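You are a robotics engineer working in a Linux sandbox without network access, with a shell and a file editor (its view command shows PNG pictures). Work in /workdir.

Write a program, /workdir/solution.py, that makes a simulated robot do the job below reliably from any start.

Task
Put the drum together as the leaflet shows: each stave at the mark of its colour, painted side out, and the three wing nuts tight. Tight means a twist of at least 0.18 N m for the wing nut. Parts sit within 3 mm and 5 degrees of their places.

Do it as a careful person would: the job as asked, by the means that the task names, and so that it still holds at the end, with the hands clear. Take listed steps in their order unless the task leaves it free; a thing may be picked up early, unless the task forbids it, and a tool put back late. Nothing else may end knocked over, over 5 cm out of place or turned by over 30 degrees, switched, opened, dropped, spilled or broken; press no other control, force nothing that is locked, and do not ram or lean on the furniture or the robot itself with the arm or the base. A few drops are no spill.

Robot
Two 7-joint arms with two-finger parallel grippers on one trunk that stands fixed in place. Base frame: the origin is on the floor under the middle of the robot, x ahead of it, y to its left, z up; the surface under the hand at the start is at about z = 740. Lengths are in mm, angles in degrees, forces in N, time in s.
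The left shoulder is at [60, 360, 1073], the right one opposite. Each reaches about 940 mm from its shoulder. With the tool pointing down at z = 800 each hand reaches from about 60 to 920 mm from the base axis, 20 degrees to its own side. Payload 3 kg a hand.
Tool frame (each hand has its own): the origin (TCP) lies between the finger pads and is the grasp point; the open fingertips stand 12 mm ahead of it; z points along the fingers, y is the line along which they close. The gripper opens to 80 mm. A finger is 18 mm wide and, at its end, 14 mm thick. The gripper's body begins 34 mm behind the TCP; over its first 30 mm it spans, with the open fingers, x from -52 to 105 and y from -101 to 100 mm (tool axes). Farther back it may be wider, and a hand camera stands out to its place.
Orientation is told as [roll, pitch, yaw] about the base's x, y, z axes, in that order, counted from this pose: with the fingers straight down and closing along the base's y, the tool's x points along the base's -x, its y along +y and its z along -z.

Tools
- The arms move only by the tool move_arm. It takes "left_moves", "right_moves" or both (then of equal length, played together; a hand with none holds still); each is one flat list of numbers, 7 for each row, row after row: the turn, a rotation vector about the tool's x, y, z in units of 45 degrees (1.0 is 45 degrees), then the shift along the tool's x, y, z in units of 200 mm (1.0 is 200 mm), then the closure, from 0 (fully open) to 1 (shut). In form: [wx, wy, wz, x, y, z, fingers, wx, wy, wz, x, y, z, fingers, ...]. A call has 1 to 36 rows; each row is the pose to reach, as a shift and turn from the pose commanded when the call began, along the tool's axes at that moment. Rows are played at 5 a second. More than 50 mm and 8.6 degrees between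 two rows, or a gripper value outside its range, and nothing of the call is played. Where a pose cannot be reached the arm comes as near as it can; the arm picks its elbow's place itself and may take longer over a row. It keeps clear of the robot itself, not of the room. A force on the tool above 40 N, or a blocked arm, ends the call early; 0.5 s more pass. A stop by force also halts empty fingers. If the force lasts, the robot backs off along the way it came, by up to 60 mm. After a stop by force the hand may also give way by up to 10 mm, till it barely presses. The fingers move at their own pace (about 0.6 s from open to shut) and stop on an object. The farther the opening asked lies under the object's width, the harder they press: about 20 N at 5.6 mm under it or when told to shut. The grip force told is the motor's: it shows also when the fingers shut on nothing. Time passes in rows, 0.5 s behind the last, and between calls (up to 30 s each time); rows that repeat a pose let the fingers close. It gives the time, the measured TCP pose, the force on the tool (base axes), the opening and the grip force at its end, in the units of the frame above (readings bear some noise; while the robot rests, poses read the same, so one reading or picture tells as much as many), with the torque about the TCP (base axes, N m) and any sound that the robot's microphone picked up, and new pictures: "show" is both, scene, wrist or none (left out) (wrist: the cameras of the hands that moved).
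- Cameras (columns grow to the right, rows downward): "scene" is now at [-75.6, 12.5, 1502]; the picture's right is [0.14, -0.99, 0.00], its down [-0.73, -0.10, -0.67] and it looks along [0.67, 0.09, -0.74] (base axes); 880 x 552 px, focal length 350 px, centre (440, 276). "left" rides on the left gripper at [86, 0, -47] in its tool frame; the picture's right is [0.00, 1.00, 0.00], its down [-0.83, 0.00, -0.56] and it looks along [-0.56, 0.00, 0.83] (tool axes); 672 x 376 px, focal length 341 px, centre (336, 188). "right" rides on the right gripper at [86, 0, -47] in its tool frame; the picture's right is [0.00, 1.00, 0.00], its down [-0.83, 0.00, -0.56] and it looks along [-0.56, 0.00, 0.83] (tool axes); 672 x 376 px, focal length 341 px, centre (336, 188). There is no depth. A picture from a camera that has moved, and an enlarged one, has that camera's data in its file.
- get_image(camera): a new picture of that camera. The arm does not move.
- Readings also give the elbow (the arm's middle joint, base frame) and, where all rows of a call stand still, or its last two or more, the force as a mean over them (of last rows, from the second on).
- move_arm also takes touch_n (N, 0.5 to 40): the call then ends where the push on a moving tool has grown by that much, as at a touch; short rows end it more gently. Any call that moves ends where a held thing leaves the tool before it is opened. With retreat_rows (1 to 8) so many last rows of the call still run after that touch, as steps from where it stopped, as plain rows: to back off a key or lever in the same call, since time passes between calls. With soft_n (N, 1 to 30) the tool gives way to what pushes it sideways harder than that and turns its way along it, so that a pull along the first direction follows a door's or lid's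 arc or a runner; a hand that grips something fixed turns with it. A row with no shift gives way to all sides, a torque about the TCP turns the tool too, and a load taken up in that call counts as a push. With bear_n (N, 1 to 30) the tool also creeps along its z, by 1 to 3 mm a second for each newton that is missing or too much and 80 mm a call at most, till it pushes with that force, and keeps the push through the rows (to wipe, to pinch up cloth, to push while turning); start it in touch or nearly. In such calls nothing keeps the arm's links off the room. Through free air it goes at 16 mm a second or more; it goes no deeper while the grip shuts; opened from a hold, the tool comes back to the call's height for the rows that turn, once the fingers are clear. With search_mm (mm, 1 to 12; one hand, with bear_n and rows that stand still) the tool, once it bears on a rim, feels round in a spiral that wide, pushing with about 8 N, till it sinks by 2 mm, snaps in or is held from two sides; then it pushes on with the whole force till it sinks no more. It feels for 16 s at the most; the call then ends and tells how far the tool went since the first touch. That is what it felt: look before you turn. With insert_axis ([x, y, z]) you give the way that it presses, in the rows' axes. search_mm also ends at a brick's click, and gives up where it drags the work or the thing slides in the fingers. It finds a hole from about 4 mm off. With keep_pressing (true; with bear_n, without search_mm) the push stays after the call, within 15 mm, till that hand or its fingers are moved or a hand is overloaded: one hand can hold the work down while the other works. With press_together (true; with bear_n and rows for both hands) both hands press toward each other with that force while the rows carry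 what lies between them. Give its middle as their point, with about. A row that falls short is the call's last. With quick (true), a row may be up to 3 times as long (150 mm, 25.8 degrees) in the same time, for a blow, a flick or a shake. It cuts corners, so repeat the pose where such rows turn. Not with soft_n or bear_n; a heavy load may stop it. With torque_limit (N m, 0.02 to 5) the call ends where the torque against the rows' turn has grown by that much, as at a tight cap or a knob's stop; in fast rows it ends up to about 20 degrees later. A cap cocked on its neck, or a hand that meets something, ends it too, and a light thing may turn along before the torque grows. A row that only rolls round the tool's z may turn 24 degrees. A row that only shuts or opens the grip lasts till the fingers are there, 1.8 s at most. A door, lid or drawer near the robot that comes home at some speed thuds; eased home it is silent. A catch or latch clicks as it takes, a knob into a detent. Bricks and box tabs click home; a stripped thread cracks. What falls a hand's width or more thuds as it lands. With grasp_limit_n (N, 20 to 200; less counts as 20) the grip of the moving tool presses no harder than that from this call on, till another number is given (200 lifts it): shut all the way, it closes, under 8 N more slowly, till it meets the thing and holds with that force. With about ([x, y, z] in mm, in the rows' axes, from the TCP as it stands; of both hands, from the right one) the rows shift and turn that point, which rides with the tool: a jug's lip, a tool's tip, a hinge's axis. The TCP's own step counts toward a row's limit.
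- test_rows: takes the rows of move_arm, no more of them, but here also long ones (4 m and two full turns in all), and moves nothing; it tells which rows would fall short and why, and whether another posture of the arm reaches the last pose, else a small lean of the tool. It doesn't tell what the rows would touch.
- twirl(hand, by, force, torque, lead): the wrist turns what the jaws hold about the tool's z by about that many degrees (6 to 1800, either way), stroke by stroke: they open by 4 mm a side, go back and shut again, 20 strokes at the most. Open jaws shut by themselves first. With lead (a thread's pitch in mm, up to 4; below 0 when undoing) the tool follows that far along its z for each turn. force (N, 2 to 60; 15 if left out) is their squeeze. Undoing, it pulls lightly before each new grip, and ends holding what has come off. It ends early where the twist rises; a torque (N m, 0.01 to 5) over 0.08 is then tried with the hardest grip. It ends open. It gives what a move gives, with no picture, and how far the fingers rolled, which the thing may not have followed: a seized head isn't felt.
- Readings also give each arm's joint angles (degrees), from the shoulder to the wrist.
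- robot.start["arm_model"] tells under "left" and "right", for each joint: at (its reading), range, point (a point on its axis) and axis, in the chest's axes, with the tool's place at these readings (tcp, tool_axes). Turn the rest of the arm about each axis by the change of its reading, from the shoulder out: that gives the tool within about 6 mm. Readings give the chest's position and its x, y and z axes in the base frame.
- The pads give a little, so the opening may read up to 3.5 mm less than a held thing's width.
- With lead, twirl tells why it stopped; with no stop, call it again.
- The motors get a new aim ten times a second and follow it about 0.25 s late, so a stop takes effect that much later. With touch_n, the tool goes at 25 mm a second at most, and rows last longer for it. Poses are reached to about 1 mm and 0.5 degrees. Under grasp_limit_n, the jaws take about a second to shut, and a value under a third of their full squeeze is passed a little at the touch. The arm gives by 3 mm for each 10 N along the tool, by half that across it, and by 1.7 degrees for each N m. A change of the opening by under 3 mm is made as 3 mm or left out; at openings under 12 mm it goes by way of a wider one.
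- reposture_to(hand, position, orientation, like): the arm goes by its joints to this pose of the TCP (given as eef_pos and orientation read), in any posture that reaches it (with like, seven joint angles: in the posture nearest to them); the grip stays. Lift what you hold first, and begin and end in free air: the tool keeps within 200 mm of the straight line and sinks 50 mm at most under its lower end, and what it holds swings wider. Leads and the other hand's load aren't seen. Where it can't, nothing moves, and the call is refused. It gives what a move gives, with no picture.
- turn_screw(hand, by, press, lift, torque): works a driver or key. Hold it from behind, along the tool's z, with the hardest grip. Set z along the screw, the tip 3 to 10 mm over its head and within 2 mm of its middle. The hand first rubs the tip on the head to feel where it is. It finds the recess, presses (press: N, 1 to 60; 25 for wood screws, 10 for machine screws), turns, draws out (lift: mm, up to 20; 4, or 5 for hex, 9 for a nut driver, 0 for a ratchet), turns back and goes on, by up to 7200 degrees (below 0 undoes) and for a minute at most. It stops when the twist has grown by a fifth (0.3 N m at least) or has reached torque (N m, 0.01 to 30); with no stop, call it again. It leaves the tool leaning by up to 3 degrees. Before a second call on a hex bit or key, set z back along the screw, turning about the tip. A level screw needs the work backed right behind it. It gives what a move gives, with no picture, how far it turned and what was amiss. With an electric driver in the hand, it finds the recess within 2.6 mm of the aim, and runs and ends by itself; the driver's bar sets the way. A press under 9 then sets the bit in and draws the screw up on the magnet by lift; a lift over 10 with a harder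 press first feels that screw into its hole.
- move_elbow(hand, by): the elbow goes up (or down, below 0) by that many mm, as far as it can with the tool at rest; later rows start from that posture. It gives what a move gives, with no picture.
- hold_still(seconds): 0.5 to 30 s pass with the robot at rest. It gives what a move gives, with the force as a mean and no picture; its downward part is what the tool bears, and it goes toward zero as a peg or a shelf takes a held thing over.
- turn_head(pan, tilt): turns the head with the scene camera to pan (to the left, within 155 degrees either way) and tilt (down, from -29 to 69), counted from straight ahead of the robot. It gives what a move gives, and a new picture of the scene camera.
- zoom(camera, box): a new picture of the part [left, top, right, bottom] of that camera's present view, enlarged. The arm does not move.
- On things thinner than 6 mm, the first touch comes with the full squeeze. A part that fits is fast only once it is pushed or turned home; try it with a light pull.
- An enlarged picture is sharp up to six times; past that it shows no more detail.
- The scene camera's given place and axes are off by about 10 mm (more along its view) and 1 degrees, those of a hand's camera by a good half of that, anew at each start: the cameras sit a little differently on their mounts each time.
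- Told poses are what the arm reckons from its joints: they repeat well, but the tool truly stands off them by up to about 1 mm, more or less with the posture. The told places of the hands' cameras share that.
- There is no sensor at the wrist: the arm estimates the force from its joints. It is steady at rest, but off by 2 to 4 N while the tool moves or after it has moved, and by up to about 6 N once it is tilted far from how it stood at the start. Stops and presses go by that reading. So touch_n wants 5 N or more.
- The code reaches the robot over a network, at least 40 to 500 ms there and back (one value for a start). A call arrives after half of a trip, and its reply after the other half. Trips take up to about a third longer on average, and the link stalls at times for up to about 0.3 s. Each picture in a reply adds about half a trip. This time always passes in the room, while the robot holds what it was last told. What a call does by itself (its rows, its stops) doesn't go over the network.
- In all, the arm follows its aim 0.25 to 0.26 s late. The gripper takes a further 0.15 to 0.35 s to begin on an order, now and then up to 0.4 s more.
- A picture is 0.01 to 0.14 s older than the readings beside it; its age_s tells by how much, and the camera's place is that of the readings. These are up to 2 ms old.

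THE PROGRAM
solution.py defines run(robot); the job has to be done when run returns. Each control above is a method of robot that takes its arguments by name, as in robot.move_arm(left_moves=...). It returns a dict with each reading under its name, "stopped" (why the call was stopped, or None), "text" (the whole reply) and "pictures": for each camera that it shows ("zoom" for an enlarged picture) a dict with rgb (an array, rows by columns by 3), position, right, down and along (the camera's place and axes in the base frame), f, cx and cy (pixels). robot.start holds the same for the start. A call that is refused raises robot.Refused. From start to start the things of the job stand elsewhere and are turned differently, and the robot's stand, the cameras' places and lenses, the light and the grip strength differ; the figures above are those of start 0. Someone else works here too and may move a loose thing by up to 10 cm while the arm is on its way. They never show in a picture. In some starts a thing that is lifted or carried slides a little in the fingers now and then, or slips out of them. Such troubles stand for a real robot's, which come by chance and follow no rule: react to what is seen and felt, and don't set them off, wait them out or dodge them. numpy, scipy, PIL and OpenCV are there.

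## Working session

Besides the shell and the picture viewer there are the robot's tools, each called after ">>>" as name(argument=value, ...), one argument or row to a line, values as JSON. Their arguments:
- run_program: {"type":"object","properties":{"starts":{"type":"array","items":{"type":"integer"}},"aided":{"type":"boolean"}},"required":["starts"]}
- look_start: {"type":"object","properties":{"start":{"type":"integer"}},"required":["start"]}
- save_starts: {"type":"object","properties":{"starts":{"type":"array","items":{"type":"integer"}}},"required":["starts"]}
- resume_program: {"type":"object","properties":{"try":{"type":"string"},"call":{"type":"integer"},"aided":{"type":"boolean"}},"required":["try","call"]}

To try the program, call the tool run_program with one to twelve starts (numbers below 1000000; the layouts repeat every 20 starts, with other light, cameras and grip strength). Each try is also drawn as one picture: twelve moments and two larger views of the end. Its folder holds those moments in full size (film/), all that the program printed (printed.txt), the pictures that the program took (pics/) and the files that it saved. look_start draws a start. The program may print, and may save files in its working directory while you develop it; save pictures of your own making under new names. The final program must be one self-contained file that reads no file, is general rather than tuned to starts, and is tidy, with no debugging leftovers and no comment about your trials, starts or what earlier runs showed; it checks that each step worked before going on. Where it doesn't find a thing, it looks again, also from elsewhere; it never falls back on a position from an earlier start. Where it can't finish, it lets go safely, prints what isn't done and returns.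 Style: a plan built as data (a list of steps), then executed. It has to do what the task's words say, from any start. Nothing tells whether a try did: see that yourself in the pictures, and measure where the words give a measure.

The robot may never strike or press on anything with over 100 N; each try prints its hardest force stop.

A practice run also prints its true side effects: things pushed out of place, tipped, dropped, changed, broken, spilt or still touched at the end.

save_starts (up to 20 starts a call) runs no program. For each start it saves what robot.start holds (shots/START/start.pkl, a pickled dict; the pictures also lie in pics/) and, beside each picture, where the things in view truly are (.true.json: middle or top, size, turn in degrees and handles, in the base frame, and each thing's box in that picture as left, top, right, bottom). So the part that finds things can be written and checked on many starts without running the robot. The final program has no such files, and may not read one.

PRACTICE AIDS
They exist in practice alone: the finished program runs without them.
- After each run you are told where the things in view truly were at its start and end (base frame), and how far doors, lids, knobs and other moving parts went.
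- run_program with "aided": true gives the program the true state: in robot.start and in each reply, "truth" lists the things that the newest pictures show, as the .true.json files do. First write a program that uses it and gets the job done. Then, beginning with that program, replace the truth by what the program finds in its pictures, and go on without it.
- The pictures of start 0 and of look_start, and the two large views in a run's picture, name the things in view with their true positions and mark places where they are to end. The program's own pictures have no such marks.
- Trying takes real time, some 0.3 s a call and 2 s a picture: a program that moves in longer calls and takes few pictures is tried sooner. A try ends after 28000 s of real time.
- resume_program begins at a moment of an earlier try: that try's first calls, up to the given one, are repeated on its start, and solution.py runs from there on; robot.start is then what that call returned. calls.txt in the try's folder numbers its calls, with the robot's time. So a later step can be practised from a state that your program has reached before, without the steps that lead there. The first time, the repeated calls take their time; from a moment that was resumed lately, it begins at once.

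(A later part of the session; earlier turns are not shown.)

```bash
cd /workdir && cat src/d_arm.py src/e_find.py
```

```text
# ---------------------------------------------------------------- arms

CAMERA = pose([86, 0, -47], np.column_stack([Y, [-0.827, 0, -0.562], [-0.562, 0, 0.827]]))
HAND_BOXES = np.array([[[-20, -102, -70], [20, 102, -34]], [[-32, -102, -110], [32, 102, -70]],
                       [[-52, -16, -84], [0, 16, -46]], [[70, -14, -90], [108, 14, -48]],
                       [[0, -20, -125], [95, 20, -72]], [[-46, -46, -190], [46, 46, -110]]], float)
HAND = sum((box(*corners.T).unseen() for corners in HAND_BOXES), Shape())


class Dropped(Trouble):
    """The held part has left the fingers."""


def downward(yaw):
    return turn(yaw * Z) @ FINGERS_DOWN


def backed(tool, by):
    return tool @ shift(z=-by)


def raised(frame, by):
    return shift(z=by) @ frame


def hand_boxes(opening):
    y = opening / 2
    fingers = np.array([[[-9, y, -8], [9, y + 14.5, 12]], [[-10.5, y, -34], [10.5, y + 26, -8]]])
    return np.concatenate([fingers, np.sort(fingers * [1, -1, 1], axis=1), HAND_BOXES])


def hand_gaps(tool, opening, cloud, floor):
    """How far each box of the hand is from the cloud or the floor; the first four are the fingers."""
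    boxes = hand_boxes(opening)
    low = tool[2, 3] + (boxes * tool[2, :3]).min(1).sum(1) - floor
    local = apply(inv(tool), cloud[abs(cloud - at(tool)).max(1) < 260])[:, None]
    outside = np.maximum(np.maximum(boxes[:, 0] - local, local - boxes[:, 1]), 0)
    return np.linalg.norm(outside, axis=2).min(0, initial=200), low


class Arm:
    """One arm's kinematics, as far as they are needed to judge reach and room."""

    def __init__(self, hand, start):
        model = start["arm_model"][hand]
        chest = pose(start["chest position"], np.transpose(start["chest axes"]))
        self.side = 1 if hand == "left" else -1
        self.zero, self.limits = np.array(model["at"], float), np.array(model["range"], float).T
        self.points, self.axes = apply(chest, model["point"]), unit(np.array(model["axis"]) @ chest[:3, :3].T)
        self.tool = chest @ pose(model["tcp"], Rotation.from_matrix(np.transpose(model["tool_axes"])).as_matrix())
        elbow, wrist, last = self.points[[3, 5, 6]]
        inward, back = -self.side * self.axes[5] * np.sign(self.axes[5, 1]), unit(elbow - wrist)
        self.balls = [(4, wrist + 75 * inward, 56), (4, wrist + 70 * inward + 70 * back, 50),
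                      (4, wrist + 45 * inward + 140 * back, 50), (4, wrist + 220 * back, 62),
                      (4, wrist + 300 * back, 65), (3, elbow, 85), (5, wrist, 58),
                      (5, (wrist + last) / 2, 55), (5, backed(self.tool, 215)[:3, 3], 55)]

    def links(self, joints):
        turns = turn(self.axes * (joints - self.zero)[:, None])
        moves = pose(self.points - np.einsum("kij,kj->ki", turns, self.points), turns)
        return np.array(list(itertools.accumulate(moves, np.matmul)))

    def solve(self, tool, joints, rounds=8):
        """Joint angles near the given ones that bring the tool there, or None."""
        joints = np.array(joints, float)
        for _ in range(rounds):
            links = self.links(joints)
            now = links[-1] @ self.tool
            error = np.r_[at(tool) - at(now), 4 * turn_of(tool @ inv(now))]
            if norm(error) < 0.5:
                return joints
            axes = np.einsum("kij,kj->ki", links[:, :3, :3], self.axes)
            points = np.einsum("kij,kj->ki", links[:, :3, :3], self.points) + at(links)
            slope = np.hstack([np.cross(axes, at(now) - points) * np.pi / 180, 4 * axes]).T
            step = slope.T @ np.linalg.solve(slope @ slope.T + 0.02 * np.eye(6), error)
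            joints = np.clip(joints + step * min(1, 25 / abs(step).max()), self.limits[0] + 4, self.limits[1] - 4)
        return None

    def posture(self, tool):
        """Joint angles for that pose with the elbow up, or None."""
        joints = self.zero.copy()
        for frame in self.between(self.tool, tool, 120, 30):
            joints[2] *= 0.5
            joints = self.solve(frame, joints, 14)
            if joints is None:
                break
        return joints

    def bearing(self, tool):
        return heading(at(backed(tool, 207)) - self.points[0]) - 45 * self.side

    def split(self, tool):
        """The tool's lean as a rotation vector, and its yaw counted within the last joint's range."""
        lean = swing(-Z, tool[:3, 2])
        middle = self.bearing(tool)
        return lean, middle + wrap(heading((turn(-lean) @ tool[:3, :3] @ FINGERS_DOWN)[:, 0]) - middle)

    def wrist(self, tool):
        """How far the last joint is from the middle of its range, about; turning a nut on makes it less."""
        return self.split(tool)[1] - self.bearing(tool)

    def stretch(self, tool):
        """How far the wrist is from the shoulder."""
        way = at(backed(tool, 207)) - self.points[0]
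        along = way @ tool[:3, 2]
        return float(np.hypot(along, norm(way - along * tool[:3, 2]) - 88))

    def between(self, start, end, step, turn_step):
        """Poses from just after start up to end."""
        (lean0, yaw0), (lean1, yaw1) = self.split(start), self.split(end)
        if norm(turn_of(inv(start) @ end)) < 30:
            yaw1 = yaw0 + wrap(yaw1 - yaw0)
        n = int(np.ceil(max(norm(at(end) - at(start)) / step, np.hypot(norm(lean1 - lean0), yaw1 - yaw0) / turn_step, 0.01)))
        return [pose(at(start) + t * (at(end) - at(start)), turn(lean0 + t * (lean1 - lean0)) @ downward(yaw0 + t * (yaw1 - yaw0)))
                for t in np.arange(1, n + 1) / n]

    def spheres(self, joints):
        links = self.links(joints)
        return np.array([apply(links[k], p) for k, p, _ in self.balls]), np.array([r for _, _, r in self.balls])

    def outline(self, joints):
        """The arm as a shape that hides things."""
        centres, radii = self.spheres(joints)
        ways = unit([w for w in itertools.product((-1, 0, 1), repeat=3) if any(w)])
        return Shape(solids=[np.column_stack([ways, -ways @ c - r]) for c, r in zip(centres, radii)],
                     cloud=centres[:, None] + 1.2 * radii[:, None, None] * ways)

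    def gap(self, joints, tree, floor):
        centres, radii = self.spheres(joints)
        return float((np.minimum(tree.query(centres)[0], centres[:, 2] - floor) - radii).min())


class Rig:
    """The robot: its readings, its moves and its pictures."""

    def __init__(self, robot):
        self.robot, self.reading = robot, robot.start
        self.arms = {hand: Arm(hand, robot.start) for hand in HANDS}
        self.mounts = {camera: Mount() for camera in HANDS + ("scene",)}
        self.closure = dict.fromkeys(HANDS, 0.0)
        self.held, self.grip = dict.fromkeys(HANDS), dict.fromkeys(HANDS, 0.0)
        self.wide = robot.start["pictures"]["scene"]

    def tool(self, hand):
        axes = Rotation.from_euler("xyz", self.reading[hand + "_orientation"], degrees=True).as_matrix()
        return pose(self.reading[hand + "_eef_pos"], axes @ FINGERS_DOWN)

    def opening(self, hand):
        return float(self.reading[hand + "_gripper_width"])

    def force(self, hand):
        return np.array(self.reading[hand + "_contact_force"], float)

    def moment(self, hand):
        return np.array(self.reading[hand + "_moment"], float)

    def joints(self, hand):
        return np.array(self.reading[hand + "_joint angles"], float)

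    def where(self, body):
        return self.tool(body.hand) @ body.pose if body.hand else body.pose

    def ask(self, control, **arguments):
        try:
            reply = getattr(self.robot, control)(**arguments)
        except self.robot.Refused as refusal:
            raise Trouble(f"{control} was refused: {refusal}") from None
        if "left_eef_pos" in reply:
            self.reading = reply
        return reply

    def play(self, hand, path, opening=None, **options):
        """Plays the poses as rows. Tells whether all of them were reached."""
        if opening is not None:
            self.closure[hand] = float(np.clip(1 - opening / 80, 0, 1))
        aim = self.tool(hand)
        while path:
            count = 1
            while count < min(36, len(path)) and norm(turn_of(inv(aim) @ path[count])) < 160:
                count += 1
            steps = [inv(aim) @ frame for frame in path[:count]]
            rows = [float(v) for s in steps for v in (*turn_of(s) / 45, *at(s) / 200, self.closure[hand])]
            reply = self.ask("move_arm", **{hand + "_moves": rows}, **options)
            self.feel_grip(hand, reply["stopped"] or "")
            if reply["stopped"] or "out of reach" in reply["text"]:
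                return False
            aim, path = path[count - 1], path[count:]
        return True

    def roll(self, hand, by, each, **options):
        """Turns the tool about its z, following a thread where it turns forward. Returns the turn and whether it was stopped."""
        start = self.tool(hand)
        angles = np.linspace(0, by, int(np.ceil(abs(by) / each)) + 1)[1:37]
        rows = [float(v) for a in angles for v in (0, 0, a / 45, 0, 0, PITCH * max(a, 0) / 360 / 200, self.closure[hand])]
        stopped = self.ask("move_arm", **{hand + "_moves": rows}, **options)["stopped"]
        self.feel_grip(hand, stopped or "")
        return by / 2 + wrap(heading((inv(start) @ self.tool(hand))[:, 0]) - by / 2), bool(stopped)

    def feel_grip(self, hand, stopped):
        part = self.held[hand]
        if part and ("left the tool" in stopped or self.opening(hand) < 0.6 * self.grip[hand]):
            self.release(hand).known = False
            raise Dropped(f"the {part.name} slipped from the fingers")

    def take(self, hand, part):
        part.pose, part.hand = inv(self.tool(hand)) @ self.where(part), hand
        self.held[hand], self.grip[hand] = part, self.opening(hand)

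    def release(self, hand):
        part = self.held[hand]
        part.pose, part.hand, self.held[hand] = self.where(part), None, None
        return part

    def path(self, hand, stops, step=35.0, turn_step=8.0):
        out = [self.tool(hand)]
        for stop in stops:
            out += self.arms[hand].between(out[-1], stop, step, turn_step)
        return out[1:]

    def move(self, hand, *stops, step=35.0, opening=None, **options):
        """Goes through the poses by straight lines, and has to arrive."""
        path = self.path(hand, stops, step)
        if not self.play(hand, path + path[-1:], opening, **options):
            raise Trouble(f"the {hand} arm fell short: {self.reading['stopped'] or 'out of reach'}")

    def feel_way(self, hand, goal, step=2.0, touch=7.0):
        """Goes slowly toward the pose till something is touched. Returns the way that is left."""
        self.play(hand, self.path(hand, [goal], step, 3), touch_n=touch)
        return norm(at(goal) - at(self.tool(hand)))

    def set_fingers(self, hand, opening):
        self.play(hand, [self.tool(hand)] * 2, opening)
        return self.opening(hand)

    def settle(self, hand, goal, points, within=0.3, back=Z):
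        """Comes up to the pose, again if need be, till the points (in the tool's frame) stand right across the way."""
        for _ in range(4):
            self.move(hand, pose(7 * back) @ goal, goal, step=7)
            miss = apply(self.tool(hand), points) - apply(goal, points)
            if np.linalg.norm(np.cross(miss, back), axis=-1).max() < within:
                break

    def view(self, picture, camera):
        fingers = [Body("fingers", fingers_shape(self.opening(hand)), np.eye(4), hand) for hand in HANDS]
        others = [hand for hand in HANDS if hand != camera]
        arms = [Body("hand", HAND, np.eye(4), hand) for hand in others]
        arms += [Body("arm", self.arms[hand].outline(self.joints(hand)), np.eye(4)) for hand in others]
        return View(picture, self.mounts[camera], {hand: self.tool(hand) for hand in HANDS}, fingers, arms)

    def look(self, hand):
        return self.view(self.ask("get_image", camera=hand)["pictures"][hand], hand)

    def look_wide(self):
        self.wide = self.ask("get_image", camera="scene")["pictures"]["scene"]
        return self.view(self.wide, "scene")

    def swivel(self, hand):
        """How far the elbow has wandered round from its usual place."""
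        return abs(self.joints(hand)[2])

    def unwind(self, hand):
        like = self.arms[hand].posture(self.tool(hand))
        self.ask("reposture_to", hand=hand, position=self.reading[hand + "_eef_pos"],
                 orientation=self.reading[hand + "_orientation"], like=[float(v) for v in like])

    def turn_head(self, pan, tilt):
        self.ask("turn_head", pan=float(pan), tilt=float(tilt))

    def enlarged(self, corner, size):
        bounds = [float(v) for v in (*corner, *(corner + size))]
        return self.ask("zoom", camera="scene", box=bounds)["pictures"]["zoom"]

    def look_at(self, points):
        """An enlarged picture of the scene camera that shows the points."""
        whole = View(self.wide, self.mounts["scene"])
        pixels = whole.project(points)
        size = whole.size * np.clip(((np.ptp(pixels, axis=0) + 12) / whole.size).max(), 1 / 6, 1)
        corner = np.clip((pixels.min(0) + pixels.max(0) - size) / 2, 0, whole.size - size)
        return self.view(self.enlarged(corner, size), "scene")

    def look_over(self, points, factor=4):
        """The same, put together from several pictures that are each enlarged by the factor."""
        whole = View(self.wide, self.mounts["scene"])
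        pixels, size = np.clip(whole.project(points), 0, whole.size), whole.size // factor
        counts = np.ceil(np.ptp(pixels, axis=0) / size).astype(int)
        corner = np.clip(np.round((pixels.min(0) + pixels.max(0) - counts * size) / 2), 0, whole.size - counts * size)
        tiles = [[self.enlarged(corner + size * [i, j], size) for i in range(counts[0])] for j in range(counts[1])]
        return self.view(dict(tiles[0][0], rgb=np.vstack([np.hstack([t["rgb"] for t in row]) for row in tiles])), "scene")


# ---------------------------------------------------------------- finding things

TABLE = 740.0
AREA = np.array([[300, -500], [980, 620]], float)
FLAT = [4, 4, 1, 0.3, 0.3, 4]
LYING_NUT = [turn(pitch * Y) @ turn(roll * Z) for pitch, roll in ((90, 0), (106, 0), (90, 22), (90, -22))]
RESTS = {"ring": [np.eye(3)], "head": [np.eye(3)], "hoop": [np.eye(3)], "buffer": [np.eye(3), turn(90 * Y)],
         "nut": LYING_NUT + [np.eye(3), turn(180 * Y)]}


def chart(view, height, step, area=AREA):
    """The picture as seen from above at that height: its points, their colours, and which are in sight."""
    xs, ys = (np.arange(low, high, step) for low, high in np.transpose(area))
    points = grid(xs, ys, height).reshape(len(xs), len(ys), 3)
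    pixels = view.project(points)
    return points, view.read(view.rgb, pixels), view.inside(pixels)


def summits(points, values, size, least):
    found = (values == ndimage.maximum_filter(values, size)) & (values > least)
    return points[found][np.argsort(-values[found])]


def find_base(view, base):
    """Finds the base by its circle of marks, in a picture whose camera may be well off. Tells how well it shows."""
    points, image, seen = chart(view, TABLE + BASE_HEIGHT, 2.0)
    radius = np.hypot(*np.meshgrid(span(82, 2), span(82, 2)))
    marks, middle = (abs(radius - 55) < 5) | (abs(radius - 75) < 6), radius < 42
    kernel = (marks / marks.sum() - 2 * middle / middle.sum()).astype(np.float32)
    paints = paint_map(image)
    shares = np.min([cv2.filter2D(((paints == k) & seen).astype(np.float32), -1, kernel) for k in range(2)], 0)
    found = [(0, base.pose)]
    for spot in summits(points, shares, 21, 0.02)[:6]:
        if max(f[0] for f in found) > 0.45:
            break
        toward = (at(view.pose) - spot) / (view.pose[2, 3] - spot[2])
        rests = [pose(toward * rise + TABLE * Z) for rise in span(30, 6)]
        frames = (pose(spot * [1, 1, 0] + grid(span(9, 3), span(9, 3), 0))[:, None, None] @ np.array(rests)[:, None]
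                  @ spin(Z, span(18, 4))).reshape(-1, 4, 4)
        found += hunt([view], base, frames, 3, span(3, 1), [4, 4, 8, 1.5, 1.5, 4], [], 3)
    best = max(found, key=lambda f: f[0])[1]
    found = []
    for turned in 0, 40, 80:
        base.pose = best @ spin(Z, turned)
        found.append((sharpen([view], base, [4, 4, 8, 1.5, 1.5, 2], []), base.pose))
    quality, base.pose = max(found, key=lambda f: f[0])
    return quality


def find_round(views, body, floor, others, area=AREA):
    """Places where the ring, the head or the hoop may lie flat, as (support, pose), best first."""
    places = grid(*(np.arange(low, high, 4.0) for low, high in np.transpose(area)))
    for thing in others:
        if thing.kind in ("ring", "head", "hoop", "base") and thing is not body and thing.known and not thing.hand:
            places = places[np.linalg.norm(places - at(thing.pose)[:2], axis=1) > 140]
    if not len(places):
        return []
    turns = span(60, 2) if body.kind == "hoop" else [0]
    return hunt(views, body, spread_out(shift(z=floor), places, [0]), 4, turns, FLAT, others, 5)


def likeness(view, kind, height, area):
    """Where, seen from above, the picture is brassier (nut) or blacker (buffer) than its surroundings."""
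    points, image, seen = chart(view, height, 1.5, np.array(area) + [[-40], [40]])
    ground, image = cv2.medianBlur(image, 51), cv2.GaussianBlur(image, (0, 0), 0.8)
    if kind == "nut":
        like = (tint(image)[..., 1] < tint(ground)[..., 1] - 0.22) & (tint(image)[..., 0] > 0)
    else:
        like = (abs(tint(image)).max(-1) < 0.25) & (image.max(-1) < 0.8 * ground.max(-1))
    return points, cv2.GaussianBlur((like & seen).astype(np.float32), (0, 0), 5.5 if kind == "nut" else 4)


def find_small(views, body, floor, others, area=AREA, most=14):
    """Places where a buffer or a nut may lie, as (support, pose), best first."""
    rest, spots = [b for b in others if b is not body], []
    for view in views:
        points, like = likeness(view, body.kind, floor + 8, area)
        seen = summits(points, like, 17, 0.2 if body.kind == "nut" else 0.35)
        seen = seen[((seen[:, :2] > area[0]) & (seen[:, :2] < area[1])).all(1) & ~view.hidden(seen + 8 * Z, rest)]
        spots += [spot for spot in seen[:most // len(views)] if all(norm(spot - s) > 6 for s in spots)]
    rests = [resting(body.shape, axes, floor) for axes in RESTS[body.kind]]
    found = []
    for spot in spots:
        frames = spread_out(rests, spot[:2] + grid(span(8, 1.6), span(8, 1.6)), np.arange(0, 360, 9))
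        found += hunt(views, body, frames, 1.6, span(4, 2), [2, 2, 1, 4, 4, 4], rest, 4)[:1]
    return sorted((f for f in found if body.kind != "nut" or brassy(views, f[1])), key=lambda f: -f[0])


def brassy(views, frame):
    """Whether a view shows brass where a nut in that pose would be."""
    points = apply(frame, 0.3 * NUT.cloud.mean(0) + 0.7 * NUT.cloud)
    tints = [tint(view.read(view.rgb, view.project(points)[None])[0]) for view in views]
    return any(np.mean((t[:, 1] < -0.7) & (t[:, 0] < 0.6)) > 0.3 for t in tints)


def straight_edges(views, floor, area, leaflets, count=36):
    """Straight edges in space on which the views agree and that are not print, as pairs of ends, the surest first."""
    heights = grid(*[floor + np.arange(1, 240, 4.0)] * 2)
    along, found = np.linspace(0.05, 0.95, 10)[:, None], []
    for view in views:
        view.field(1)
        lines = cv2.HoughLinesP(np.uint8(view.fields[0].any(2)), 1, np.pi / 180, 20, minLineLength=28, maxLineGap=5)
        for line in np.reshape([] if lines is None else lines, (-1, 2, 2)) + 0.5:
            ends = np.stack([view.on_level(line[k], heights[:, k:k + 1]) for k in (0, 1)], 1)
            length = np.linalg.norm(ends[:, 1] - ends[:, 0], axis=1)
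            keep = (length > 22) & (length < 140) & ((ends[..., :2] > area[0]) & (ends[..., :2] < area[1])).all((1, 2))
            if keep.any():
                points = ends[keep, :1] * (1 - along) + ends[keep, 1:] * along
                agree = [v.agreement(points, 2) for v in views]
                merit = np.min([np.sum(agree, 0) - a for a in agree], 0) * np.sqrt(length[keep])
                best = ends[keep][merit.argmax()]
                if not view.hidden(best + 20 * unit(best - at(view.pose)), leaflets).all():
                    found.append((merit.max(), best))
    kept = []
    for _, ends in sorted(found, key=lambda f: -f[0]):
        if len(kept) < count and all(np.linalg.norm(np.cross(ends - k[0], unit(k[1] - k[0])), axis=1).max() > 4 for k in kept):
            kept.append(ends)
    return kept


def find_stave(views, stave, floor, others, area):
    """Poses in which a stave may stand, lean or lie, as (support, pose), best first."""
    frames = []
    for first, last in straight_edges(views, floor, area, [b for b in others if b.kind == "leaflet"]):
        slides = span(max(STAVE_LENGTH - norm(last - first), 0) / 2, 6) + STAVE_LENGTH / 2
        corners = pose([[x, y, z] for x, y in ((-20.9, 5.5), (20.9, 5.5), (-23.4, -1.4), (23.4, -1.4)) for z in slides])
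        for way in last - first, first - last:
            frames.append(pose((first + last) / 2, turn(swing(Z, way))) @ spin(Z, span(180, 10)[1:])[:, None] @ corners)
    frames = np.concatenate([np.reshape(f, (-1, 4, 4)) for f in frames] + [stave.pose[None]])
    frames = frames[(frames[:, 2] @ np.c_[stave.shape.cloud[::9], np.ones(len(stave.shape.cloud[::9]))].T).min(1) > floor - 7]
    values = sum(scores(view, stave, frames, 2.5, most=90) for view in views) if len(frames) else np.zeros(1)
    flips = [shift(z=-60) @ spin(X, a) @ spin(Z, b) @ shift(z=60) for a in (0, 180) for b in (0, 180)]
    found, stave = [], Body("stave", STAVE, stave.pose)
    for frame in peaks(frames, values, 6, 20, [[0, 0, -60]]):
        for flip in flips:
            stave.pose = frame @ flip
            quality = sharpen(views, stave, [4, 4, 4, 6, 6, 6], others, (6, 3, 1.5, 0.8))
            found.append((quality * paint_agreement(views, stave, others), stave.pose))
    return sorted(found, key=lambda f: -f[0])


def stave_faces(stave):
    """Points on the stave's outer side, top end, inner side and tenon."""
    depths = np.arange(-100, 0, 8)
    outer = (polar(69.6, span(12, 6) + 90) - 63.5 * Y + depths[:, None, None] * Z).reshape(-1, 3)
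    faces = outer, grid(span(15, 3), span(3, 3), 0.5), grid(span(14, 7), -6, depths), grid(span(8, 4), [-3.8, 3.4], [-128, -124])
    return [apply(stave.pose, points) for points in faces]


def paints_seen(views, stave, others):
    """For each of those faces, the paints that the views show on it."""
    return [[paint for view in views if (paint := paint_of(view.colour(points, others + [stave])))] for points in stave_faces(stave)]


def paint_agreement(views, stave, others):
    """1 where the faces that should be painted are and the others are not, down to a half."""
    agree = [(paint == "wood") == (k > 1) for k, paints in enumerate(paints_seen(views, stave, others)) for paint in paints]
    return 0.5 + 0.5 * np.mean(agree or [0])


def stave_paint(views, stave, others):
    outer, top = paints_seen(views, stave, others)[:2]
    paints = [paint for paint in outer + outer + top if paint != "wood"]
    return max(paints, key=paints.count, default=None)


FINDERS = {"ring": find_round, "hoop": find_round, "head": find_round, "stave": find_stave, "buffer": find_small, "nut": find_small}
```

```bash
cd /workdir && cat src/f_bench.py
```

```text
# ---------------------------------------------------------------- what is on the table

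SHOWS = {"base": 0.3, "stave": 0.35, "ring": 0.45, "head": 0.4, "hoop": 0.45, "buffer": 0.55, "nut": 0.42}
MEMBRANE = 162.7


class Bench:
    """Knows where things are, and keeps that up to date."""

    def __init__(self, rig):
        self.rig, self.floor = rig, TABLE
        self.base = Body("base", BASE, shift(z=TABLE))
        self.parts = [Body(kind, shape, shift(z=TABLE)) for kind, shape, count in (
            ("ring", RING, 1), ("hoop", HOOP, 1), ("head", HEAD, 1), ("buffer", BUFFER, 3), ("nut", NUT, 3))
            for _ in range(count)]
        for part in self.parts:
            part.known = False
        self.furniture, self.marks, self.rack, self.bare, self.ghosts = [], [], None, None, []
        self.crowd = (None, None, None)

    @property
    def bodies(self):
        return [self.base] + self.furniture + [p for p in self.parts if p.known]

    def obstacles(self, leave_out=None):
        """The surface points of all that lies or stands about, and a search tree over them."""
        bodies = [b for b in self.bodies if b is not leave_out and not b.hand]
        key = [b.pose.tobytes() for b in bodies]
        if key != self.crowd[0]:
            cloud = np.concatenate([apply(b.pose, b.shape.cloud) for b in bodies])
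            cloud = cloud[np.unique(np.round(cloud / 3), axis=0, return_index=True)[1]]
            self.crowd = (key, cloud, cKDTree(cloud))
        return self.crowd[1:]

    def overview(self):
        corners = grid(AREA[:, 0], AREA[:, 1] * [0.9, 0.9], [TABLE])
        return self.rig.look_over(np.concatenate([corners, corners[2:] + 120 * Z]))

    def calibrate(self, hand, views):
        """Works out how the hand's camera sits, from its views of the base and of its own fingers."""
        mount, seen = self.rig.mounts[hand], []
        for view in views:
            probe = Body("base", BASE, self.base.pose)
            if find_base(view, probe) > SHOWS["base"]:
                thirds = round(heading((inv(self.base.pose) @ probe.pose)[:, 0]) / 120)
                seen.append((view, inv(view.pose) @ probe.pose @ spin(Z, -120 * thirds)))
        if len(seen) < 3:
            raise Trouble(f"the {hand} camera does not see the base")
        points = np.concatenate([polar(70, [0, 90, 180, 270], BASE_HEIGHT), polar(ROD_RADIUS, [0, 120, 240], 100)])
        start = seen[0][0].told @ seen[0][1]

        def unpack(x):
            return pose(x[:3], turn(x[3:6])), pose(at(start) + x[6:9], turn((heading(start[:, 0]) + x[9]) * Z))

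        def misses(x):
            sits, base = unpack(x)
            gaps = [apply(view.told @ sits @ local, points) - apply(base, points) for view, local in seen]
            return np.r_[np.ravel(gaps), x[:3] / 12, x[3:6], (base[2, 3] - self.floor) * 0.5]

        mount.pose, self.base.pose = unpack(least_squares(misses, np.zeros(10), loss="soft_l1").x)
        pivot = inv(views[0].told) @ views[0].tools[hand]
        fit(views, [], {mount: (pivot, [1.5, 1.5, 1.5, 0.02, 0.02, 0.1])}, reaches=(2, 1, 0.5))
        sharpen([view for view, _ in seen], self.base, [2, 2, 2, 0.02, 0.02, 1], [])
        self.floor = self.base.pose[2, 3]

    def take_stock(self, wide, view, seen_base):
        """With the base measured by the hands, sets the scene camera right and finds all else."""
        mount, turns = view.mount, round(heading((inv(self.base.pose) @ seen_base)[:, 0]) / 120)
        mount.pose = inv(view.told) @ self.base.pose @ spin(Z, 120 * turns) @ inv(seen_base) @ view.pose
        fit([view], [self.base], {mount: (mount.pose, [10, 10, 20, 1, 1, 1])})
        self.marks = [paint_of(view.colour(apply(self.base.pose, polar(75, 20 + 40 * k + span(12, 2), BASE_HEIGHT)), [self.base]))
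                      for k in range(9)]
        self.find_rack(view)
        self.find_leaflets(wide)
        self.find_missing([view])
        flat = [p for p in self.parts if p.known and p.kind != "stave"]
        free = {p: (pose(middle_of(p)), [3, 3, 0.1, 0.1, 0.1, 3]) for p in flat}
        fit([view], [self.base] + flat, {**free, mount: (mount.pose, [3, 3, 3, 0.3, 0.3, 0.3])}, self.bodies)
        self.map_table(view)

    def find_rack(self, view):
        probe = Body("rack", FULL_RACK, np.eye(4))
        places = grid(*(np.arange(low, high, 7.0) for low, high in np.transpose(AREA)))
        for yaws in 90 + span(30, 6), 270 + span(150, 6):
            found = hunt([view], probe, spread_out(shift(z=self.floor), places, yaws), 7, span(4, 1), FLAT, [self.base])
            if found and found[0][0] > 0.55:
                break
        if not found or found[0][0] < 0.4:
            raise Trouble("the rack of staves is not in sight")
        self.rack = Body("rack", RACK, found[0][1])
        self.furniture.append(self.rack)
        staves = [Body("stave", STAVE, slot) for slot in self.rack_slots()]
        self.parts += staves
        for stave in staves:
            stave.colour = stave_paint([view], stave, self.bodies)

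    def find_leaflets(self, view):
        probe = Body("leaflet", LEAFLET, np.eye(4))
        frames = spread_out(shift(z=self.floor), grid(np.arange(600, 1100, 9.0), np.arange(-500, 900, 9.0)), span(24, 3))
        for quality, frame in hunt([view], probe, frames, 9, span(3, 1), [10, 10, 1, 0.3, 0.3, 5], self.bodies, 10):
            if quality > 0.42 and all(norm(at(frame) - at(b.pose)) > 380 for b in self.furniture if b.kind == "leaflet"):
                self.furniture.append(Body("leaflet", LEAFLET, frame))

    def missing(self, kind=None):
        return [p for p in self.parts if not p.known and kind in (None, p.kind)]

    def credible(self, part, quality, frame):
        """Whether a sighting counts. It has to be clearer where a hand has looked in vain."""
        doubt = 0.1 * sum(norm(middle_of(part, frame) - ghost) < 15 for ghost in self.ghosts)
        return quality - doubt > SHOWS[part.kind] and not self.taken(part, frame)

    def find_missing(self, views, area=AREA):
        """Looks for the parts whose place is not known, among the edges that nothing known accounts for."""
        for kind, finder in FINDERS.items():
            for floor, region in self.levels(kind, area):
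                count = len(self.missing(kind))
                if not count:
                    break
                for view in views:
                    view.discount(self.bodies if kind == "stave" else [], self.bodies)
                for quality, frame in finder(views, self.missing(kind)[0], floor, self.bodies, region):
                    if self.missing(kind) and self.credible(self.missing(kind)[0], quality, frame):
                        self.identify(views, kind, frame)
        for view in views:
            view.discount([], [])

    def levels(self, kind, area):
        """The heights on which such a part may lie, each with its area."""
        yield self.floor, area
        if kind in ("buffer", "nut") and any(p.placed for p in self.parts):
            yield self.floor + MEMBRANE, at(self.base.pose)[:2] + [[-75], [75]]
            yield self.floor + RACK_HEIGHT, at(self.rack.pose)[:2] + [[-120], [120]]

    def identify(self, views, kind, frame):
        """Settles which of the missing parts it is that has been found."""
        paint = stave_paint(views, Body(kind, STAVE, frame), self.bodies) if kind == "stave" else None
        part = max(self.missing(kind), key=lambda p: p.colour == paint)
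        part.pose, part.known = frame, True

    def review(self, views, parts):
        """Checks that these parts are where they were last, as far as the views show those places. The first is the sharpest."""
        for part in parts:
            if sum(len(view.showing(part, self.bodies)) for view in views) > 60:
                quality, frame = self.spot(views[:1], part)
                if quality < SHOWS[part.kind] + 0.1:
                    quality, frame = max((quality, frame), self.spot(views, part), key=lambda f: f[0])
                part.known = self.credible(part, quality + 0.08 * part.placed, frame)
                stays = (part.placed and part.kind == "buffer") or displacement(part, frame) < 3.5
                if part.placed and part.kind == "nut":
                    part.pose = pose(at(part.pose), level(frame)[:3, :3])
                elif part.known and not stays:
                    part.pose = frame

    def map_table(self, view):
        """Notes how far each spot of the table is from its edge and from things that are not the job's."""
        points, image, seen = chart(view, self.floor, 5.0)
        tints = tint(cv2.GaussianBlur(image, (0, 0), 0.8))
        wood = abs(tints - np.median(tints[paint_map(image) == 3], 0)).max(-1) < 0.17
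        covered = view.hidden(points.reshape(-1, 3), self.bodies).reshape(wood.shape)
        free = ndimage.binary_closing(seen & (wood | ndimage.binary_dilation(covered, iterations=2)))
        self.bare = points.reshape(-1, 3), 5 * ndimage.distance_transform_edt(free).ravel()

    def free_spots(self, room, part, count=6):
        """Spots of the bare table with that much room around, the handiest first."""
        points, margin = self.bare
        apart = cKDTree(self.obstacles(part)[0][:, :2]).query(points[:, :2])[0]
        merit = np.minimum(apart, room + 70) + np.minimum(margin, room + 40) - 0.12 * np.linalg.norm(points[:, :2] - [520, 0], axis=1)
        merit[(margin < room) | (apart < room)] = -np.inf
        spots = []
        while len(spots) < count and np.isfinite(merit.max()):
            spots.append(points[merit.argmax()])
            merit[np.linalg.norm(points - spots[-1], axis=1) < 70] = -np.inf
        return spots

    def drum_outline(self):
        return apply(self.base.pose, np.concatenate([polar(115, span(180, 30), z) for z in (0, ROD_HEIGHT + 10)]))

    def follow_base(self, before):
        for part in self.parts:
            if part.placed:
                part.pose = self.base.pose @ inv(before) @ part.pose

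    def track_base(self, scene, close=None):
        """Finds the base again in a picture of the scene camera, and more exactly in one from a hand."""
        before, spread = self.base.pose, [2, 2, 0.05, 0.01, 0.01, 1]
        self.base.pose = level(raised(before, self.floor - before[2, 3]))
        if sharpen([scene], self.base, spread, self.bodies, (1.5, 0.8)) < 0.45:
            self.base.pose = before
            for reach, step in (12, 2), (130, 4):
                offsets = grid(span(reach, step), span(reach, step), 0, 0, 0, span(4 + reach / 5, step))
                found = self.hunt_drum(scene, offsets, step)
                if found and found[0][0] > SHOWS["base"]:
                    self.base.pose = found[0][1]
                    break
            else:
                raise Trouble("the base is not where it was")
        self.follow_base(before)
        if close:
            before = self.base.pose
            sharpen([close], self.base, [0.7, 0.7, 0.3, 0.05, 0.05, 0.2], self.bodies, (1.5, 1, 0.6))
            self.follow_base(before)
            scene.mount = Mount(scene.mount.pose)
            pivot = inv(scene.told) @ pose(middle_of(self.base))
            fit([scene], [self.base], {scene.mount: (pivot, [1, 1, 0.5, 0.05, 0.05, 0.2])}, self.bodies, (1.5, 0.8))

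    def rack_slots(self):
        return self.rack.pose @ pose(np.column_stack([RACK_PLACES, np.full(9, RACK_HEIGHT + STAVE_LENGTH)]))

    def in_rack(self, part):
        return part.kind == "stave" and part.pose[2, 2] > 0.99 and \
            np.linalg.norm(at(self.rack_slots()) - at(part.pose), axis=1).min() < 9

    def on_base(self, part):
        return np.linalg.norm((apply(part.pose, part.shape.cloud) - at(self.base.pose))[:, :2], axis=1).min() < 75

    def track_rack(self, view):
        """Follows the rack, with the staves in it, where it has been moved."""
        before = self.rack.pose
        staves = [b for b in self.bodies if self.in_rack(b)]
        others = [b for b in self.bodies if b is not self.rack and b not in staves]
        probe = Body("rack", sum((STAVE.moved(inv(before) @ s.pose) for s in staves), RACK), before)
        frames = varied(before, before, grid(span(120, 4), span(120, 4), 0, 0, 0, span(32, 4)))
        for quality, frame in hunt([view], probe, frames, 4, span(3, 1), FLAT, others, 4, True)[:1]:
            if quality > support([view], probe, others) + 0.1:
                for body in staves + [self.rack]:
                    body.pose = frame @ inv(before) @ body.pose

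    def hunt_drum(self, scene, offsets, step):
        back = inv(self.base.pose)
        drum = Body("drum", sum((p.shape.unseen().moved(back @ p.pose) for p in self.parts if p.placed), BASE), self.base.pose)
        frames = varied(drum.pose, pose(at(drum.pose)), offsets)
        return hunt([scene], drum, frames, step, span(2, 0.7), [2, 2, 0.05, 0.01, 0.01, 1], [b for b in self.bodies if b.hand], 4, True)

    def track_held(self, views, part):
        """Measures how the part sits in the fingers, also where it has slid."""
        pivot, before, others = np.eye(4), part.pose, self.bodies
        for view in views:
            view.discount([b for b in others if b is self.base or b.placed], others)
        fit(views, [part], {part: (pivot, [0.7, 0.5, 0.3, 1.5, 1.5, 1.5])}, others, (2, 1, 0.6))
        found = [(support(views, part, others) + 0.09, part.pose)]
        offsets = grid(span(8, 1), 0, np.arange(-2, 15), 0, span(14, 0.7), 0)
        frames, part.pose = varied(before, pivot, offsets), before
        values = sum(scores(view, part, frames, 0.8, view.showing(part, others)) for view in views)
        for part.pose in peaks(frames, values, 3, 3, part.shape.cloud[[0, -1]]):
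            fit(views, [part], {part: (pivot, [1.5, 0.5, 1.5, 1.5, 1.5, 1.5])}, others, (2, 1, 0.6))
            found.append((support(views, part, others), part.pose))
        quality, part.pose = max(found, key=lambda f: f[0])
        return quality

    def spot(self, views, part, reach=7.2):
        """Finds a part again that lies or stands about where it did. Returns how well it shows, and its pose."""
        turns = [0] if part.kind in ROUND else span(48 if part.kind == "nut" else 6, 3)
        tilt = 2 if part.kind in ("stave", "nut") else 0.5
        offsets = grid(span(reach, 1.2), span(reach, 1.2), 0, 0, 0, turns)
        frames = varied(part.pose, pose(middle_of(part)), offsets)
        spread = [2, 2, 0.4, tilt, tilt, min(max(turns), 3)]
        found = hunt(views, part, frames, 1.2, np.unique(np.clip(turns, -2, 2)), spread, self.bodies, 3, part.kind != "nut")
        quality, frame = (found + [(0, part.pose)])[0]
        if part.kind == "stave":
            outer, top = paints_seen(views, Body("stave", STAVE, frame), [b for b in self.bodies if b is not part])[:2]
            if outer + top and part.colour not in outer + top:
                return 0, part.pose
        return quality, frame

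    def relocate(self, view, part):
        """Finds a loose part in a hand's picture, where it was or nearby."""
        middle = middle_of(part)
        found = [self.spot([view], part)]
        if part.kind in RESTS and found[0][0] < 0.68:
            nearby = FINDERS[part.kind]([view], part, self.level_under(part), self.bodies, middle[:2] + [[-130], [130]])
            found += [f for f in nearby if f[0] > found[0][0] + 0.08 and not self.taken(part, f[1])]
        quality, frame = max(found, key=lambda f: f[0])
        if quality < SHOWS[part.kind]:
            part.known = False
            self.ghosts.append(middle)
            raise Trouble(f"the {part.name} is not where it was")
        part.pose = level(frame) if angle(frame[:3, 2], Z) < 3 and part.kind != "stave" else frame

    def level_under(self, part):
        lowest = apply(part.pose, part.shape.cloud)[:, 2].min()
        return self.floor if lowest < self.floor + 3 else lowest

    def taken(self, part, frame):
        """Whether another part of that kind is known to be there."""
        return any(norm(middle_of(part, frame) - middle_of(p)) < 11 for p in self.bodies if p is not part and p.kind == part.kind)

    def seated(self, views, part):
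        """Whether the part shows in its seat."""
        quality, frame = self.spot(views, part, 4.8)
        off = inv(part.pose) @ frame
        good = quality > 0.8 * SHOWS[part.kind] and norm(at(off)) < 3.5 and angle(off[:3, 2], Z) < 6
        if good and part.kind == "nut":
            part.pose = pose(at(frame) * [1, 1, 0] + part.pose[2, 3] * Z, level(frame)[:3, :3])
        return good
```

```bash
cd /workdir && cat src/g_moves.py
```

```text
# ---------------------------------------------------------------- grasps and routes

WING_HEIGHT, WING_SPAN, WINGS_OPEN = 19.0, 39.3, 54.0


class Grasp:
    """The tool's pose in a part's frame, the opening to come with, and the width that the fingers then meet.

    In a flush one the fingertips go down till they touch what the part lies on.
    """

    def __init__(self, tool, opening, width, cost=0.0, flush=False):
        self.tool, self.opening, self.width, self.cost, self.flush = tool, opening, width, cost, flush


def upright_grasps(point, yaws, leans, opening, width, cost=0.0):
    """Grasps along the part's z with the TCP at the point, leaning about the line of closing."""
    return [Grasp(pose(point, downward(yaw) @ turn(lean * Y)), opening, width, cost + abs(lean) / 90)
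            for yaw in yaws for lean in leans]


def wall_grasps(radius, height, opening, width, bearings):
    return [g for b in bearings for g in upright_grasps(polar(radius, b, height), (b - 90, b + 90), [0], opening, width)]


def low_grasps(part, point, yaws, leans, floor, opening, width, cost=0.0, flush=False):
    """Grasps that close level through the point, with the fingers as far down as the floor lets them."""
    out = []
    for yaw, lean in itertools.product(yaws, leans):
        axes = downward(yaw) @ turn(lean * Y)
        tool = pose(apply(part.pose, point), axes) @ shift(x=3.3 * np.sign(round(axes[2, 0], 3)))
        lowest = tool[2, 3] + 12 * axes[2, 2] - 9 * abs(axes[2, 0])
        depth = max((floor + (1 if flush else 2) - lowest) / -axes[2, 2], 1.5)
        if depth < 9.5:
            out.append(Grasp(inv(part.pose) @ backed(tool, depth), opening, width, cost + abs(lean) / 150, flush))
    return out


def stave_grasps(stave, floor):
    """By the faces at its top end, or else across its width."""
    out = upright_grasps([0, 0, -4], (0, 180), (0, -12, 12, -26, 26, -40, 40), 26, 10.5)
    if abs(stave.pose[2, 2]) > 0.99:
        return out
    up = Y * np.sign(stave.pose[2, 1])
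    for down, way, lean in itertools.product((88, 66, 44, 104, 22), (-1, 1), (0, -22, 22, -40, 40)):
        axes = np.column_stack([way * Z, np.cross(-up, way * Z), -up]) @ turn(lean * Y)
        tool = pose([0, 1.4, -down], axes)
        tips = apply(stave.pose @ tool, grid([-9, 9], [-46, 46], 12))[:, 2].min()
        depth = max((floor + 1 - tips) / max(-(stave.pose @ tool)[2, 2], 0.1), 3)
        if depth < 10.5:
            out.append(Grasp(backed(tool, depth), 62, 46, abs(lean) / 60 + abs(down - 70) / 100, depth > 3))
    return out


def nut_grasps(nut, floor):
    """By the tips of its wings; the other way serves only to fetch it nearer."""
    leans = (0, -9, 9, -24, 24, -45, 45)
    if abs(nut.pose[2, 2]) > 0.7:
        yaws = heading(nut.pose[:, 1]) + np.array([90, 270])
        return low_grasps(nut, 17.5 * Z, yaws, leans, floor, WINGS_OPEN, WING_SPAN) \
            + low_grasps(nut, 6 * Z, yaws + 90, leans, floor, 34, 16.5, 1)
    yaws, roll = heading(nut.pose[:, 2]) + np.array([0, 180]), abs(nut.pose[2, 1])
    return low_grasps(nut, 17.5 * Z, yaws, leans[:3] if roll > 0.12 else leans, floor, WINGS_OPEN, WING_SPAN - 3 * roll, 0, True) \
        + low_grasps(nut, 10 * Z, yaws + 90, leans, floor, 42, 18, 1)


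def buffer_grasps(buffer, floor):
    leans = (0, -12, 12, -26, 26, -45, 45)
    if abs(buffer.pose[2, 2]) > 0.7:
        return low_grasps(buffer, 6 * Z, span(180, 30)[1:], leans, floor, 34, 19)
    yaws = heading(buffer.pose[:, 2]) + np.array([0, 180])
    return low_grasps(buffer, 6 * Z, yaws, leans, floor, 36, 19) + low_grasps(buffer, 6 * Z, yaws + 90, leans, floor, 30, 11.5, 1)


WALL_GRASPS = {
    "ring": wall_grasps(67.3, 21, 40, 21, span(180, 15)[1:]),
    "head": wall_grasps(73.4, 24, 20, 6.5, span(180, 15)[1:]),
    "hoop": wall_grasps(82.4, 19, 18, 5, [b + 120 * k for b in (30, 45, 60, 75, 90) for k in range(3)]),
}


class Planner:
    """Chooses hands, grasps and ways that keep clear of all that is known."""

    def __init__(self, rig, bench):
        self.rig, self.bench = rig, bench

    def strain(self, hand, tool, opening, part=None, hover=40):
        """How awkward it is to come to that pose and to leave it; infinite where it cannot be done."""
        arm, floor = self.rig.arms[hand], self.bench.floor
        twist, stretch = abs(arm.wrist(tool)), max(arm.stretch(tool), arm.stretch(raised(tool, min(hover, 40))))
        if twist > 152 or max(stretch, arm.stretch(raised(tool, hover))) > 706 or tool[2, 2] > -0.45:
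            return np.inf
        cloud, tree = self.bench.obstacles(part)
        gaps, low = hand_gaps(tool, opening, cloud, floor)
        fingers, body = gaps[:4].min(), min(gaps[4:].min(), low[4:].min())
        if fingers < 0.7 or body < 4 or low[:4].min() < 0.3:
            return np.inf
        joints = arm.posture(tool)
        room = -1 if joints is None else arm.gap(joints, tree, floor)
        if room < 8:
            return np.inf
        return (np.exp(-fingers / 5) + 2 * np.exp(-body / 10) + 2 * np.exp(-room / 20) + (twist / 150) ** 4
                + (max(stretch - 640, 0) / 66) ** 2 + angle(tool[:3, 2], -Z) / 120)

    def grasps(self, part):
        if part.kind in WALL_GRASPS:
            return WALL_GRASPS[part.kind]
        return {"stave": stave_grasps, "nut": nut_grasps, "buffer": buffer_grasps}[part.kind](part, self.bench.level_under(part))

    def picks(self, part):
        """The ways to take the part, as (cost, hand, grasp), the easiest first."""
        picks = [(grasp.cost + self.strain(hand, part.pose @ grasp.tool, grasp.opening, part), hand, grasp)
                 for grasp in self.grasps(part) for hand in HANDS]
        return sorted((p for p in picks if p[0] < np.inf), key=lambda p: p[0])

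    def room_along(self, hand, path, opening):
        """The least room that the hand, the arm and what is held have along the path."""
        arm, held, floor = self.rig.arms[hand], self.rig.held[hand], self.bench.floor
        (cloud, tree), joints, least = self.bench.obstacles(), self.rig.joints(hand), np.inf
        load = apply(held.pose, held.shape.cloud[::3]) if held else None
        for tool in path:
            joints = arm.solve(tool, joints, 20)
            if joints is None:
                return -np.inf
            least = min(least, np.min(hand_gaps(tool, opening, cloud, floor)), arm.gap(joints, tree, floor) + 8)
            if held:
                points = apply(tool, load)
                least = min(least, tree.query(points, distance_upper_bound=60)[0].min(), points[:, 2].min() - floor)
        return least

    def travel(self, hand, goal, opening=None):
        """Goes up as far as is needed, across, and down to the pose."""
        rig, arm, start = self.rig, self.rig.arms[hand], self.rig.tool(hand)
        width = max(rig.opening(hand), opening or 0)
        ways = []
        for height in max(start[2, 3], goal[2, 3]) + np.arange(0, 360, 20):
            if ways and height > 1200:
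                break
            first, last = (self.drawn_in(arm, raised(frame, height - frame[2, 3])) for frame in (start, goal))
            for stops in [first, last], [first, self.midway(arm, first, last), last]:
                across = [first] + [f for a, b in zip(stops, stops[1:]) for f in arm.between(a, b, 20, 8)]
                ways.append((self.room_along(hand, across, width), stops))
                if ways[-1][0] > -np.inf:
                    break
            if ways[-1][0] > 20:
                break
        room, stops = max(ways, key=lambda w: w[0])
        if room < 6:
            raise Trouble(f"there is no way for the {hand} arm")
        rig.move(hand, *stops, goal, opening=opening, step=30 if rig.held[hand] else 40)

    @staticmethod
    def drawn_in(arm, tool):
        """The pose, moved toward the shoulder if the arm would be stretched."""
        excess = max(arm.stretch(tool) - 700, 0)
        return pose(1.2 * excess * unit((arm.points[0] - at(tool)) * [1, 1, 0])) @ tool

    @staticmethod
    def midway(arm, first, last):
        """A pose half way at a comfortable distance from the shoulder, with the tool upright."""
        middle = level(arm.between(first, last, norm(at(last) - at(first)) / 2 + 1, 400)[0] @ spin(X, 180)) @ spin(X, 180)
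        way = (at(middle) - arm.points[0]) * [1, 1, 0]
        return pose(unit(way) * (np.clip(norm(way), 480, 620) - norm(way))) @ middle

    def parking(self, hand):
        return pose([380, 600 * self.rig.arms[hand].side, 1100], downward(0))

    def parked(self, hand):
        return norm(at(self.parking(hand)) - at(self.rig.tool(hand))) < 20

    def park(self, hand):
        if not self.parked(hand):
            self.travel(hand, self.parking(hand))
        if self.rig.swivel(hand) > 40:
            self.rig.unwind(hand)

    def call_up(self, hand):
        """Makes room for that hand, and sets its posture right if need be."""
        self.park(other(hand))
        if self.rig.swivel(hand) > 70:
            self.park(hand)


class Move:
    """One carry: a hand takes the part with a grasp and brings it to the goal, a pose of the part.

    It ends in the seat or on the table. With a second grasp, the other hand takes the part over on the way.
    """

    def __init__(self, cost, part, hand, grasp, goal, seats, second=None):
        self.cost, self.part, self.hand, self.grasp = cost, part, hand, grasp
        self.goal, self.seats, self.second = goal, seats, second


def cheapest(moves):
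    return min((m for m in moves if m and m.cost < np.inf), key=lambda m: m.cost, default=None)


class Router:
    """Finds how a part gets to its seat: straight, from hand to hand, or by way of the table."""

    def __init__(self, planner):
        self.planner, self.rig, self.bench = planner, planner.rig, planner.bench

    def first_move(self, step):
        """The next move for the step. What lies on the base is cleared first, and a stray stave is used first."""
        loose = [p for p in self.bench.parts if p.known and not p.placed]
        wanted = [p for p in loose if p.name == step.name]
        strays = sorted((p for p in wanted if not self.bench.in_rack(p)), key=self.bench.on_base, reverse=True)
        for part in loose:
            if part not in strays[:1] and self.bench.on_base(part):
                for move in self.stagings(part, self.planner.picks(part)):
                    return move
        for parts, stops in itertools.product((strays, [p for p in wanted if p not in strays]), range(3)):
            move = cheapest([self.route(step, part, stops) for part in parts])
            if move:
                return move
        raise Trouble(f"the {step.name} cannot be taken where it is" if wanted else f"the {step.name} is not to be found")

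    def route(self, step, part, stops):
        picks = self.planner.picks(part)
        if not stops:
            return self.straight(step, part, picks) or self.passed_on(step, part, picks)
        before = part.pose
        for move in itertools.islice(self.stagings(part, picks), 16):
            part.pose = self.settled(part, move.goal)
            onward = self.route(step, part, stops - 1)
            part.pose = before
            if onward and onward.cost < 4:
                return move
        return None

    def seating(self, step, part, hand, grasp, known):
        """The (cost, goal) of the easiest way to set the part in with that grasp."""
        best = (np.inf, None)
        for turned in step.turns:
            goal = self.bench.base.pose @ step.seat @ spin(Z, turned)
            if step.kind == "buffer" and grasp.tool[2, 2] > 0:
                goal = goal @ shift(z=12) @ spin(X, 180)
            tool = raised(goal @ grasp.tool, step.short + 1.5)
            if angle(tool[:3, 2], -Z) > step.lean or (step.kind == "nut" and grasp.opening != WINGS_OPEN):
                continue
            key = hand, (np.round(tool[:3], 2) + 0.0).tobytes()
            if key not in known:
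                known[key] = self.planner.strain(hand, tool, grasp.width + 8, part, step.above)
                if step.kind == "nut":
                    known[key] += abs(self.rig.arms[hand].wrist(tool) - 115) / 20
            best = min(best, (known[key], goal), key=lambda b: b[0])
        return best

    def straight(self, step, part, picks):
        best, known = None, {}
        for cost, hand, grasp in picks:
            if best and cost > best.cost - 0.2:
                break
            more, goal = self.seating(step, part, hand, grasp, known)
            best = cheapest([best, Move(cost + more, part, hand, grasp, goal, True)])
        return best

    def passed_on(self, step, part, picks):
        """For a stave that is taken across its width, well below its top and with the camera toward its tenon."""
        moves, known = [], {}
        for cost, hand, grasp in picks:
            if step.kind == "stave" and grasp.tool[2, 3] < -75 and grasp.tool[2, 0] < -0.9:
                meeting = self.meeting(hand, grasp.tool)
                for second in stave_grasps(part, self.bench.floor)[:14]:
                    more, goal = self.seating(step, part, other(hand), second, known)
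                    more += self.planner.strain(other(hand), meeting @ second.tool, second.opening, part)
                    moves.append(Move(cost + second.cost + more - 0.5, part, hand, grasp, goal, True, second))
        return cheapest(moves)

    def meeting(self, giver, tool):
        """The stave's pose for the handing over: aslant, with its top toward the hand that takes it."""
        side = self.rig.arms[other(giver)].side
        along = unit([0, side, 1])
        face = unit([0, -side, 1]) * -np.sign(tool[1, 2])
        return pose([470, 30 * side, self.bench.floor + 340], np.column_stack([np.cross(face, along), face, along]))

    def attitudes(self, part, grasp):
        """How the part may be turned when it is put down, as (cost, axes)."""
        axes = part.pose[:3, :3]
        if part.kind == "stave":
            return [(0, turn(swing(axes[:, 1] * np.sign(axes[2, 1]), Z)) @ axes)]
        if part.kind in WALL_GRASPS or abs(axes[2, 2]) > 0.7:
            return [(0, turn(swing(axes[:, 2] * np.sign(axes[2, 2]), Z)) @ axes)]
        closing = (part.pose @ grasp.tool)[:3, 1]
        turned = [turn(closing * a) @ axes for a in (-90, -78, -64, 64, 78, 90)]
        tilts = [min(angle(a[:, 2], Z), angle(a[:, 2], -Z) if part.kind == "buffer" else 180) for a in turned]
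        return [(tilt / 30, a) for tilt, a in zip(tilts, turned) if tilt < 30] + [(4, axes)]

    def settled(self, part, goal):
        """How the part comes to rest when it is let go in that pose."""
        if part.kind == "stave" or abs(goal[2, 2]) < 0.7:
            return goal
        rest = resting(part.shape, turn(swing(goal[:3, 2] * np.sign(goal[2, 2]), Z)) @ goal[:3, :3], self.bench.floor)
        return pose(middle_of(part, goal) * [1, 1, 0]) @ rest

    def racking(self, part, hand, grasp):
        """The easiest move that stands a stave in a free slot of the rack, or None."""
        goals = [slot @ spin(Z, turned) for slot in self.bench.rack_slots() for turned in (0, 180)
                 if part.kind == "stave" and not self.bench.taken(part, slot)]
        return cheapest(Move(self.planner.strain(hand, raised(goal @ grasp.tool, 1), grasp.opening, part, 140),
                             part, hand, grasp, goal, False) for goal in goals)

    def stagings(self, part, picks):
        """Moves to the rack or to free spots of the table, the easiest for each spot first."""
        if not self.bench.in_rack(part):
            yield from filter(None, (self.racking(part, hand, grasp) for _, hand, grasp in picks[:3]))
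        room = {"stave": 72, "ring": 85, "head": 92, "hoop": 112}.get(part.kind, 40)
        for spot in self.bench.free_spots(room, part):
            moves = []
            for cost, hand, grasp in picks[:14]:
                for more, axes in self.attitudes(part, grasp):
                    if not any(m.cost < cost + more - 1.5 for m in moves):
                        for goal in spread_out(resting(part.shape, axes, self.bench.floor), spot[None], span(180, 45)[1:]):
                            strain = self.planner.strain(hand, raised(goal @ grasp.tool, 1), grasp.opening, part)
                            moves += [Move(cost + more + strain, part, hand, grasp, goal, False)] if strain < np.inf else []
            kept = []
            for move in sorted(moves, key=lambda m: m.cost):
                if len(kept) < 4 and all(norm(turn_of(inv(k.goal) @ move.goal)) > 40 for k in kept):
                    kept.append(move)
                    yield move
```

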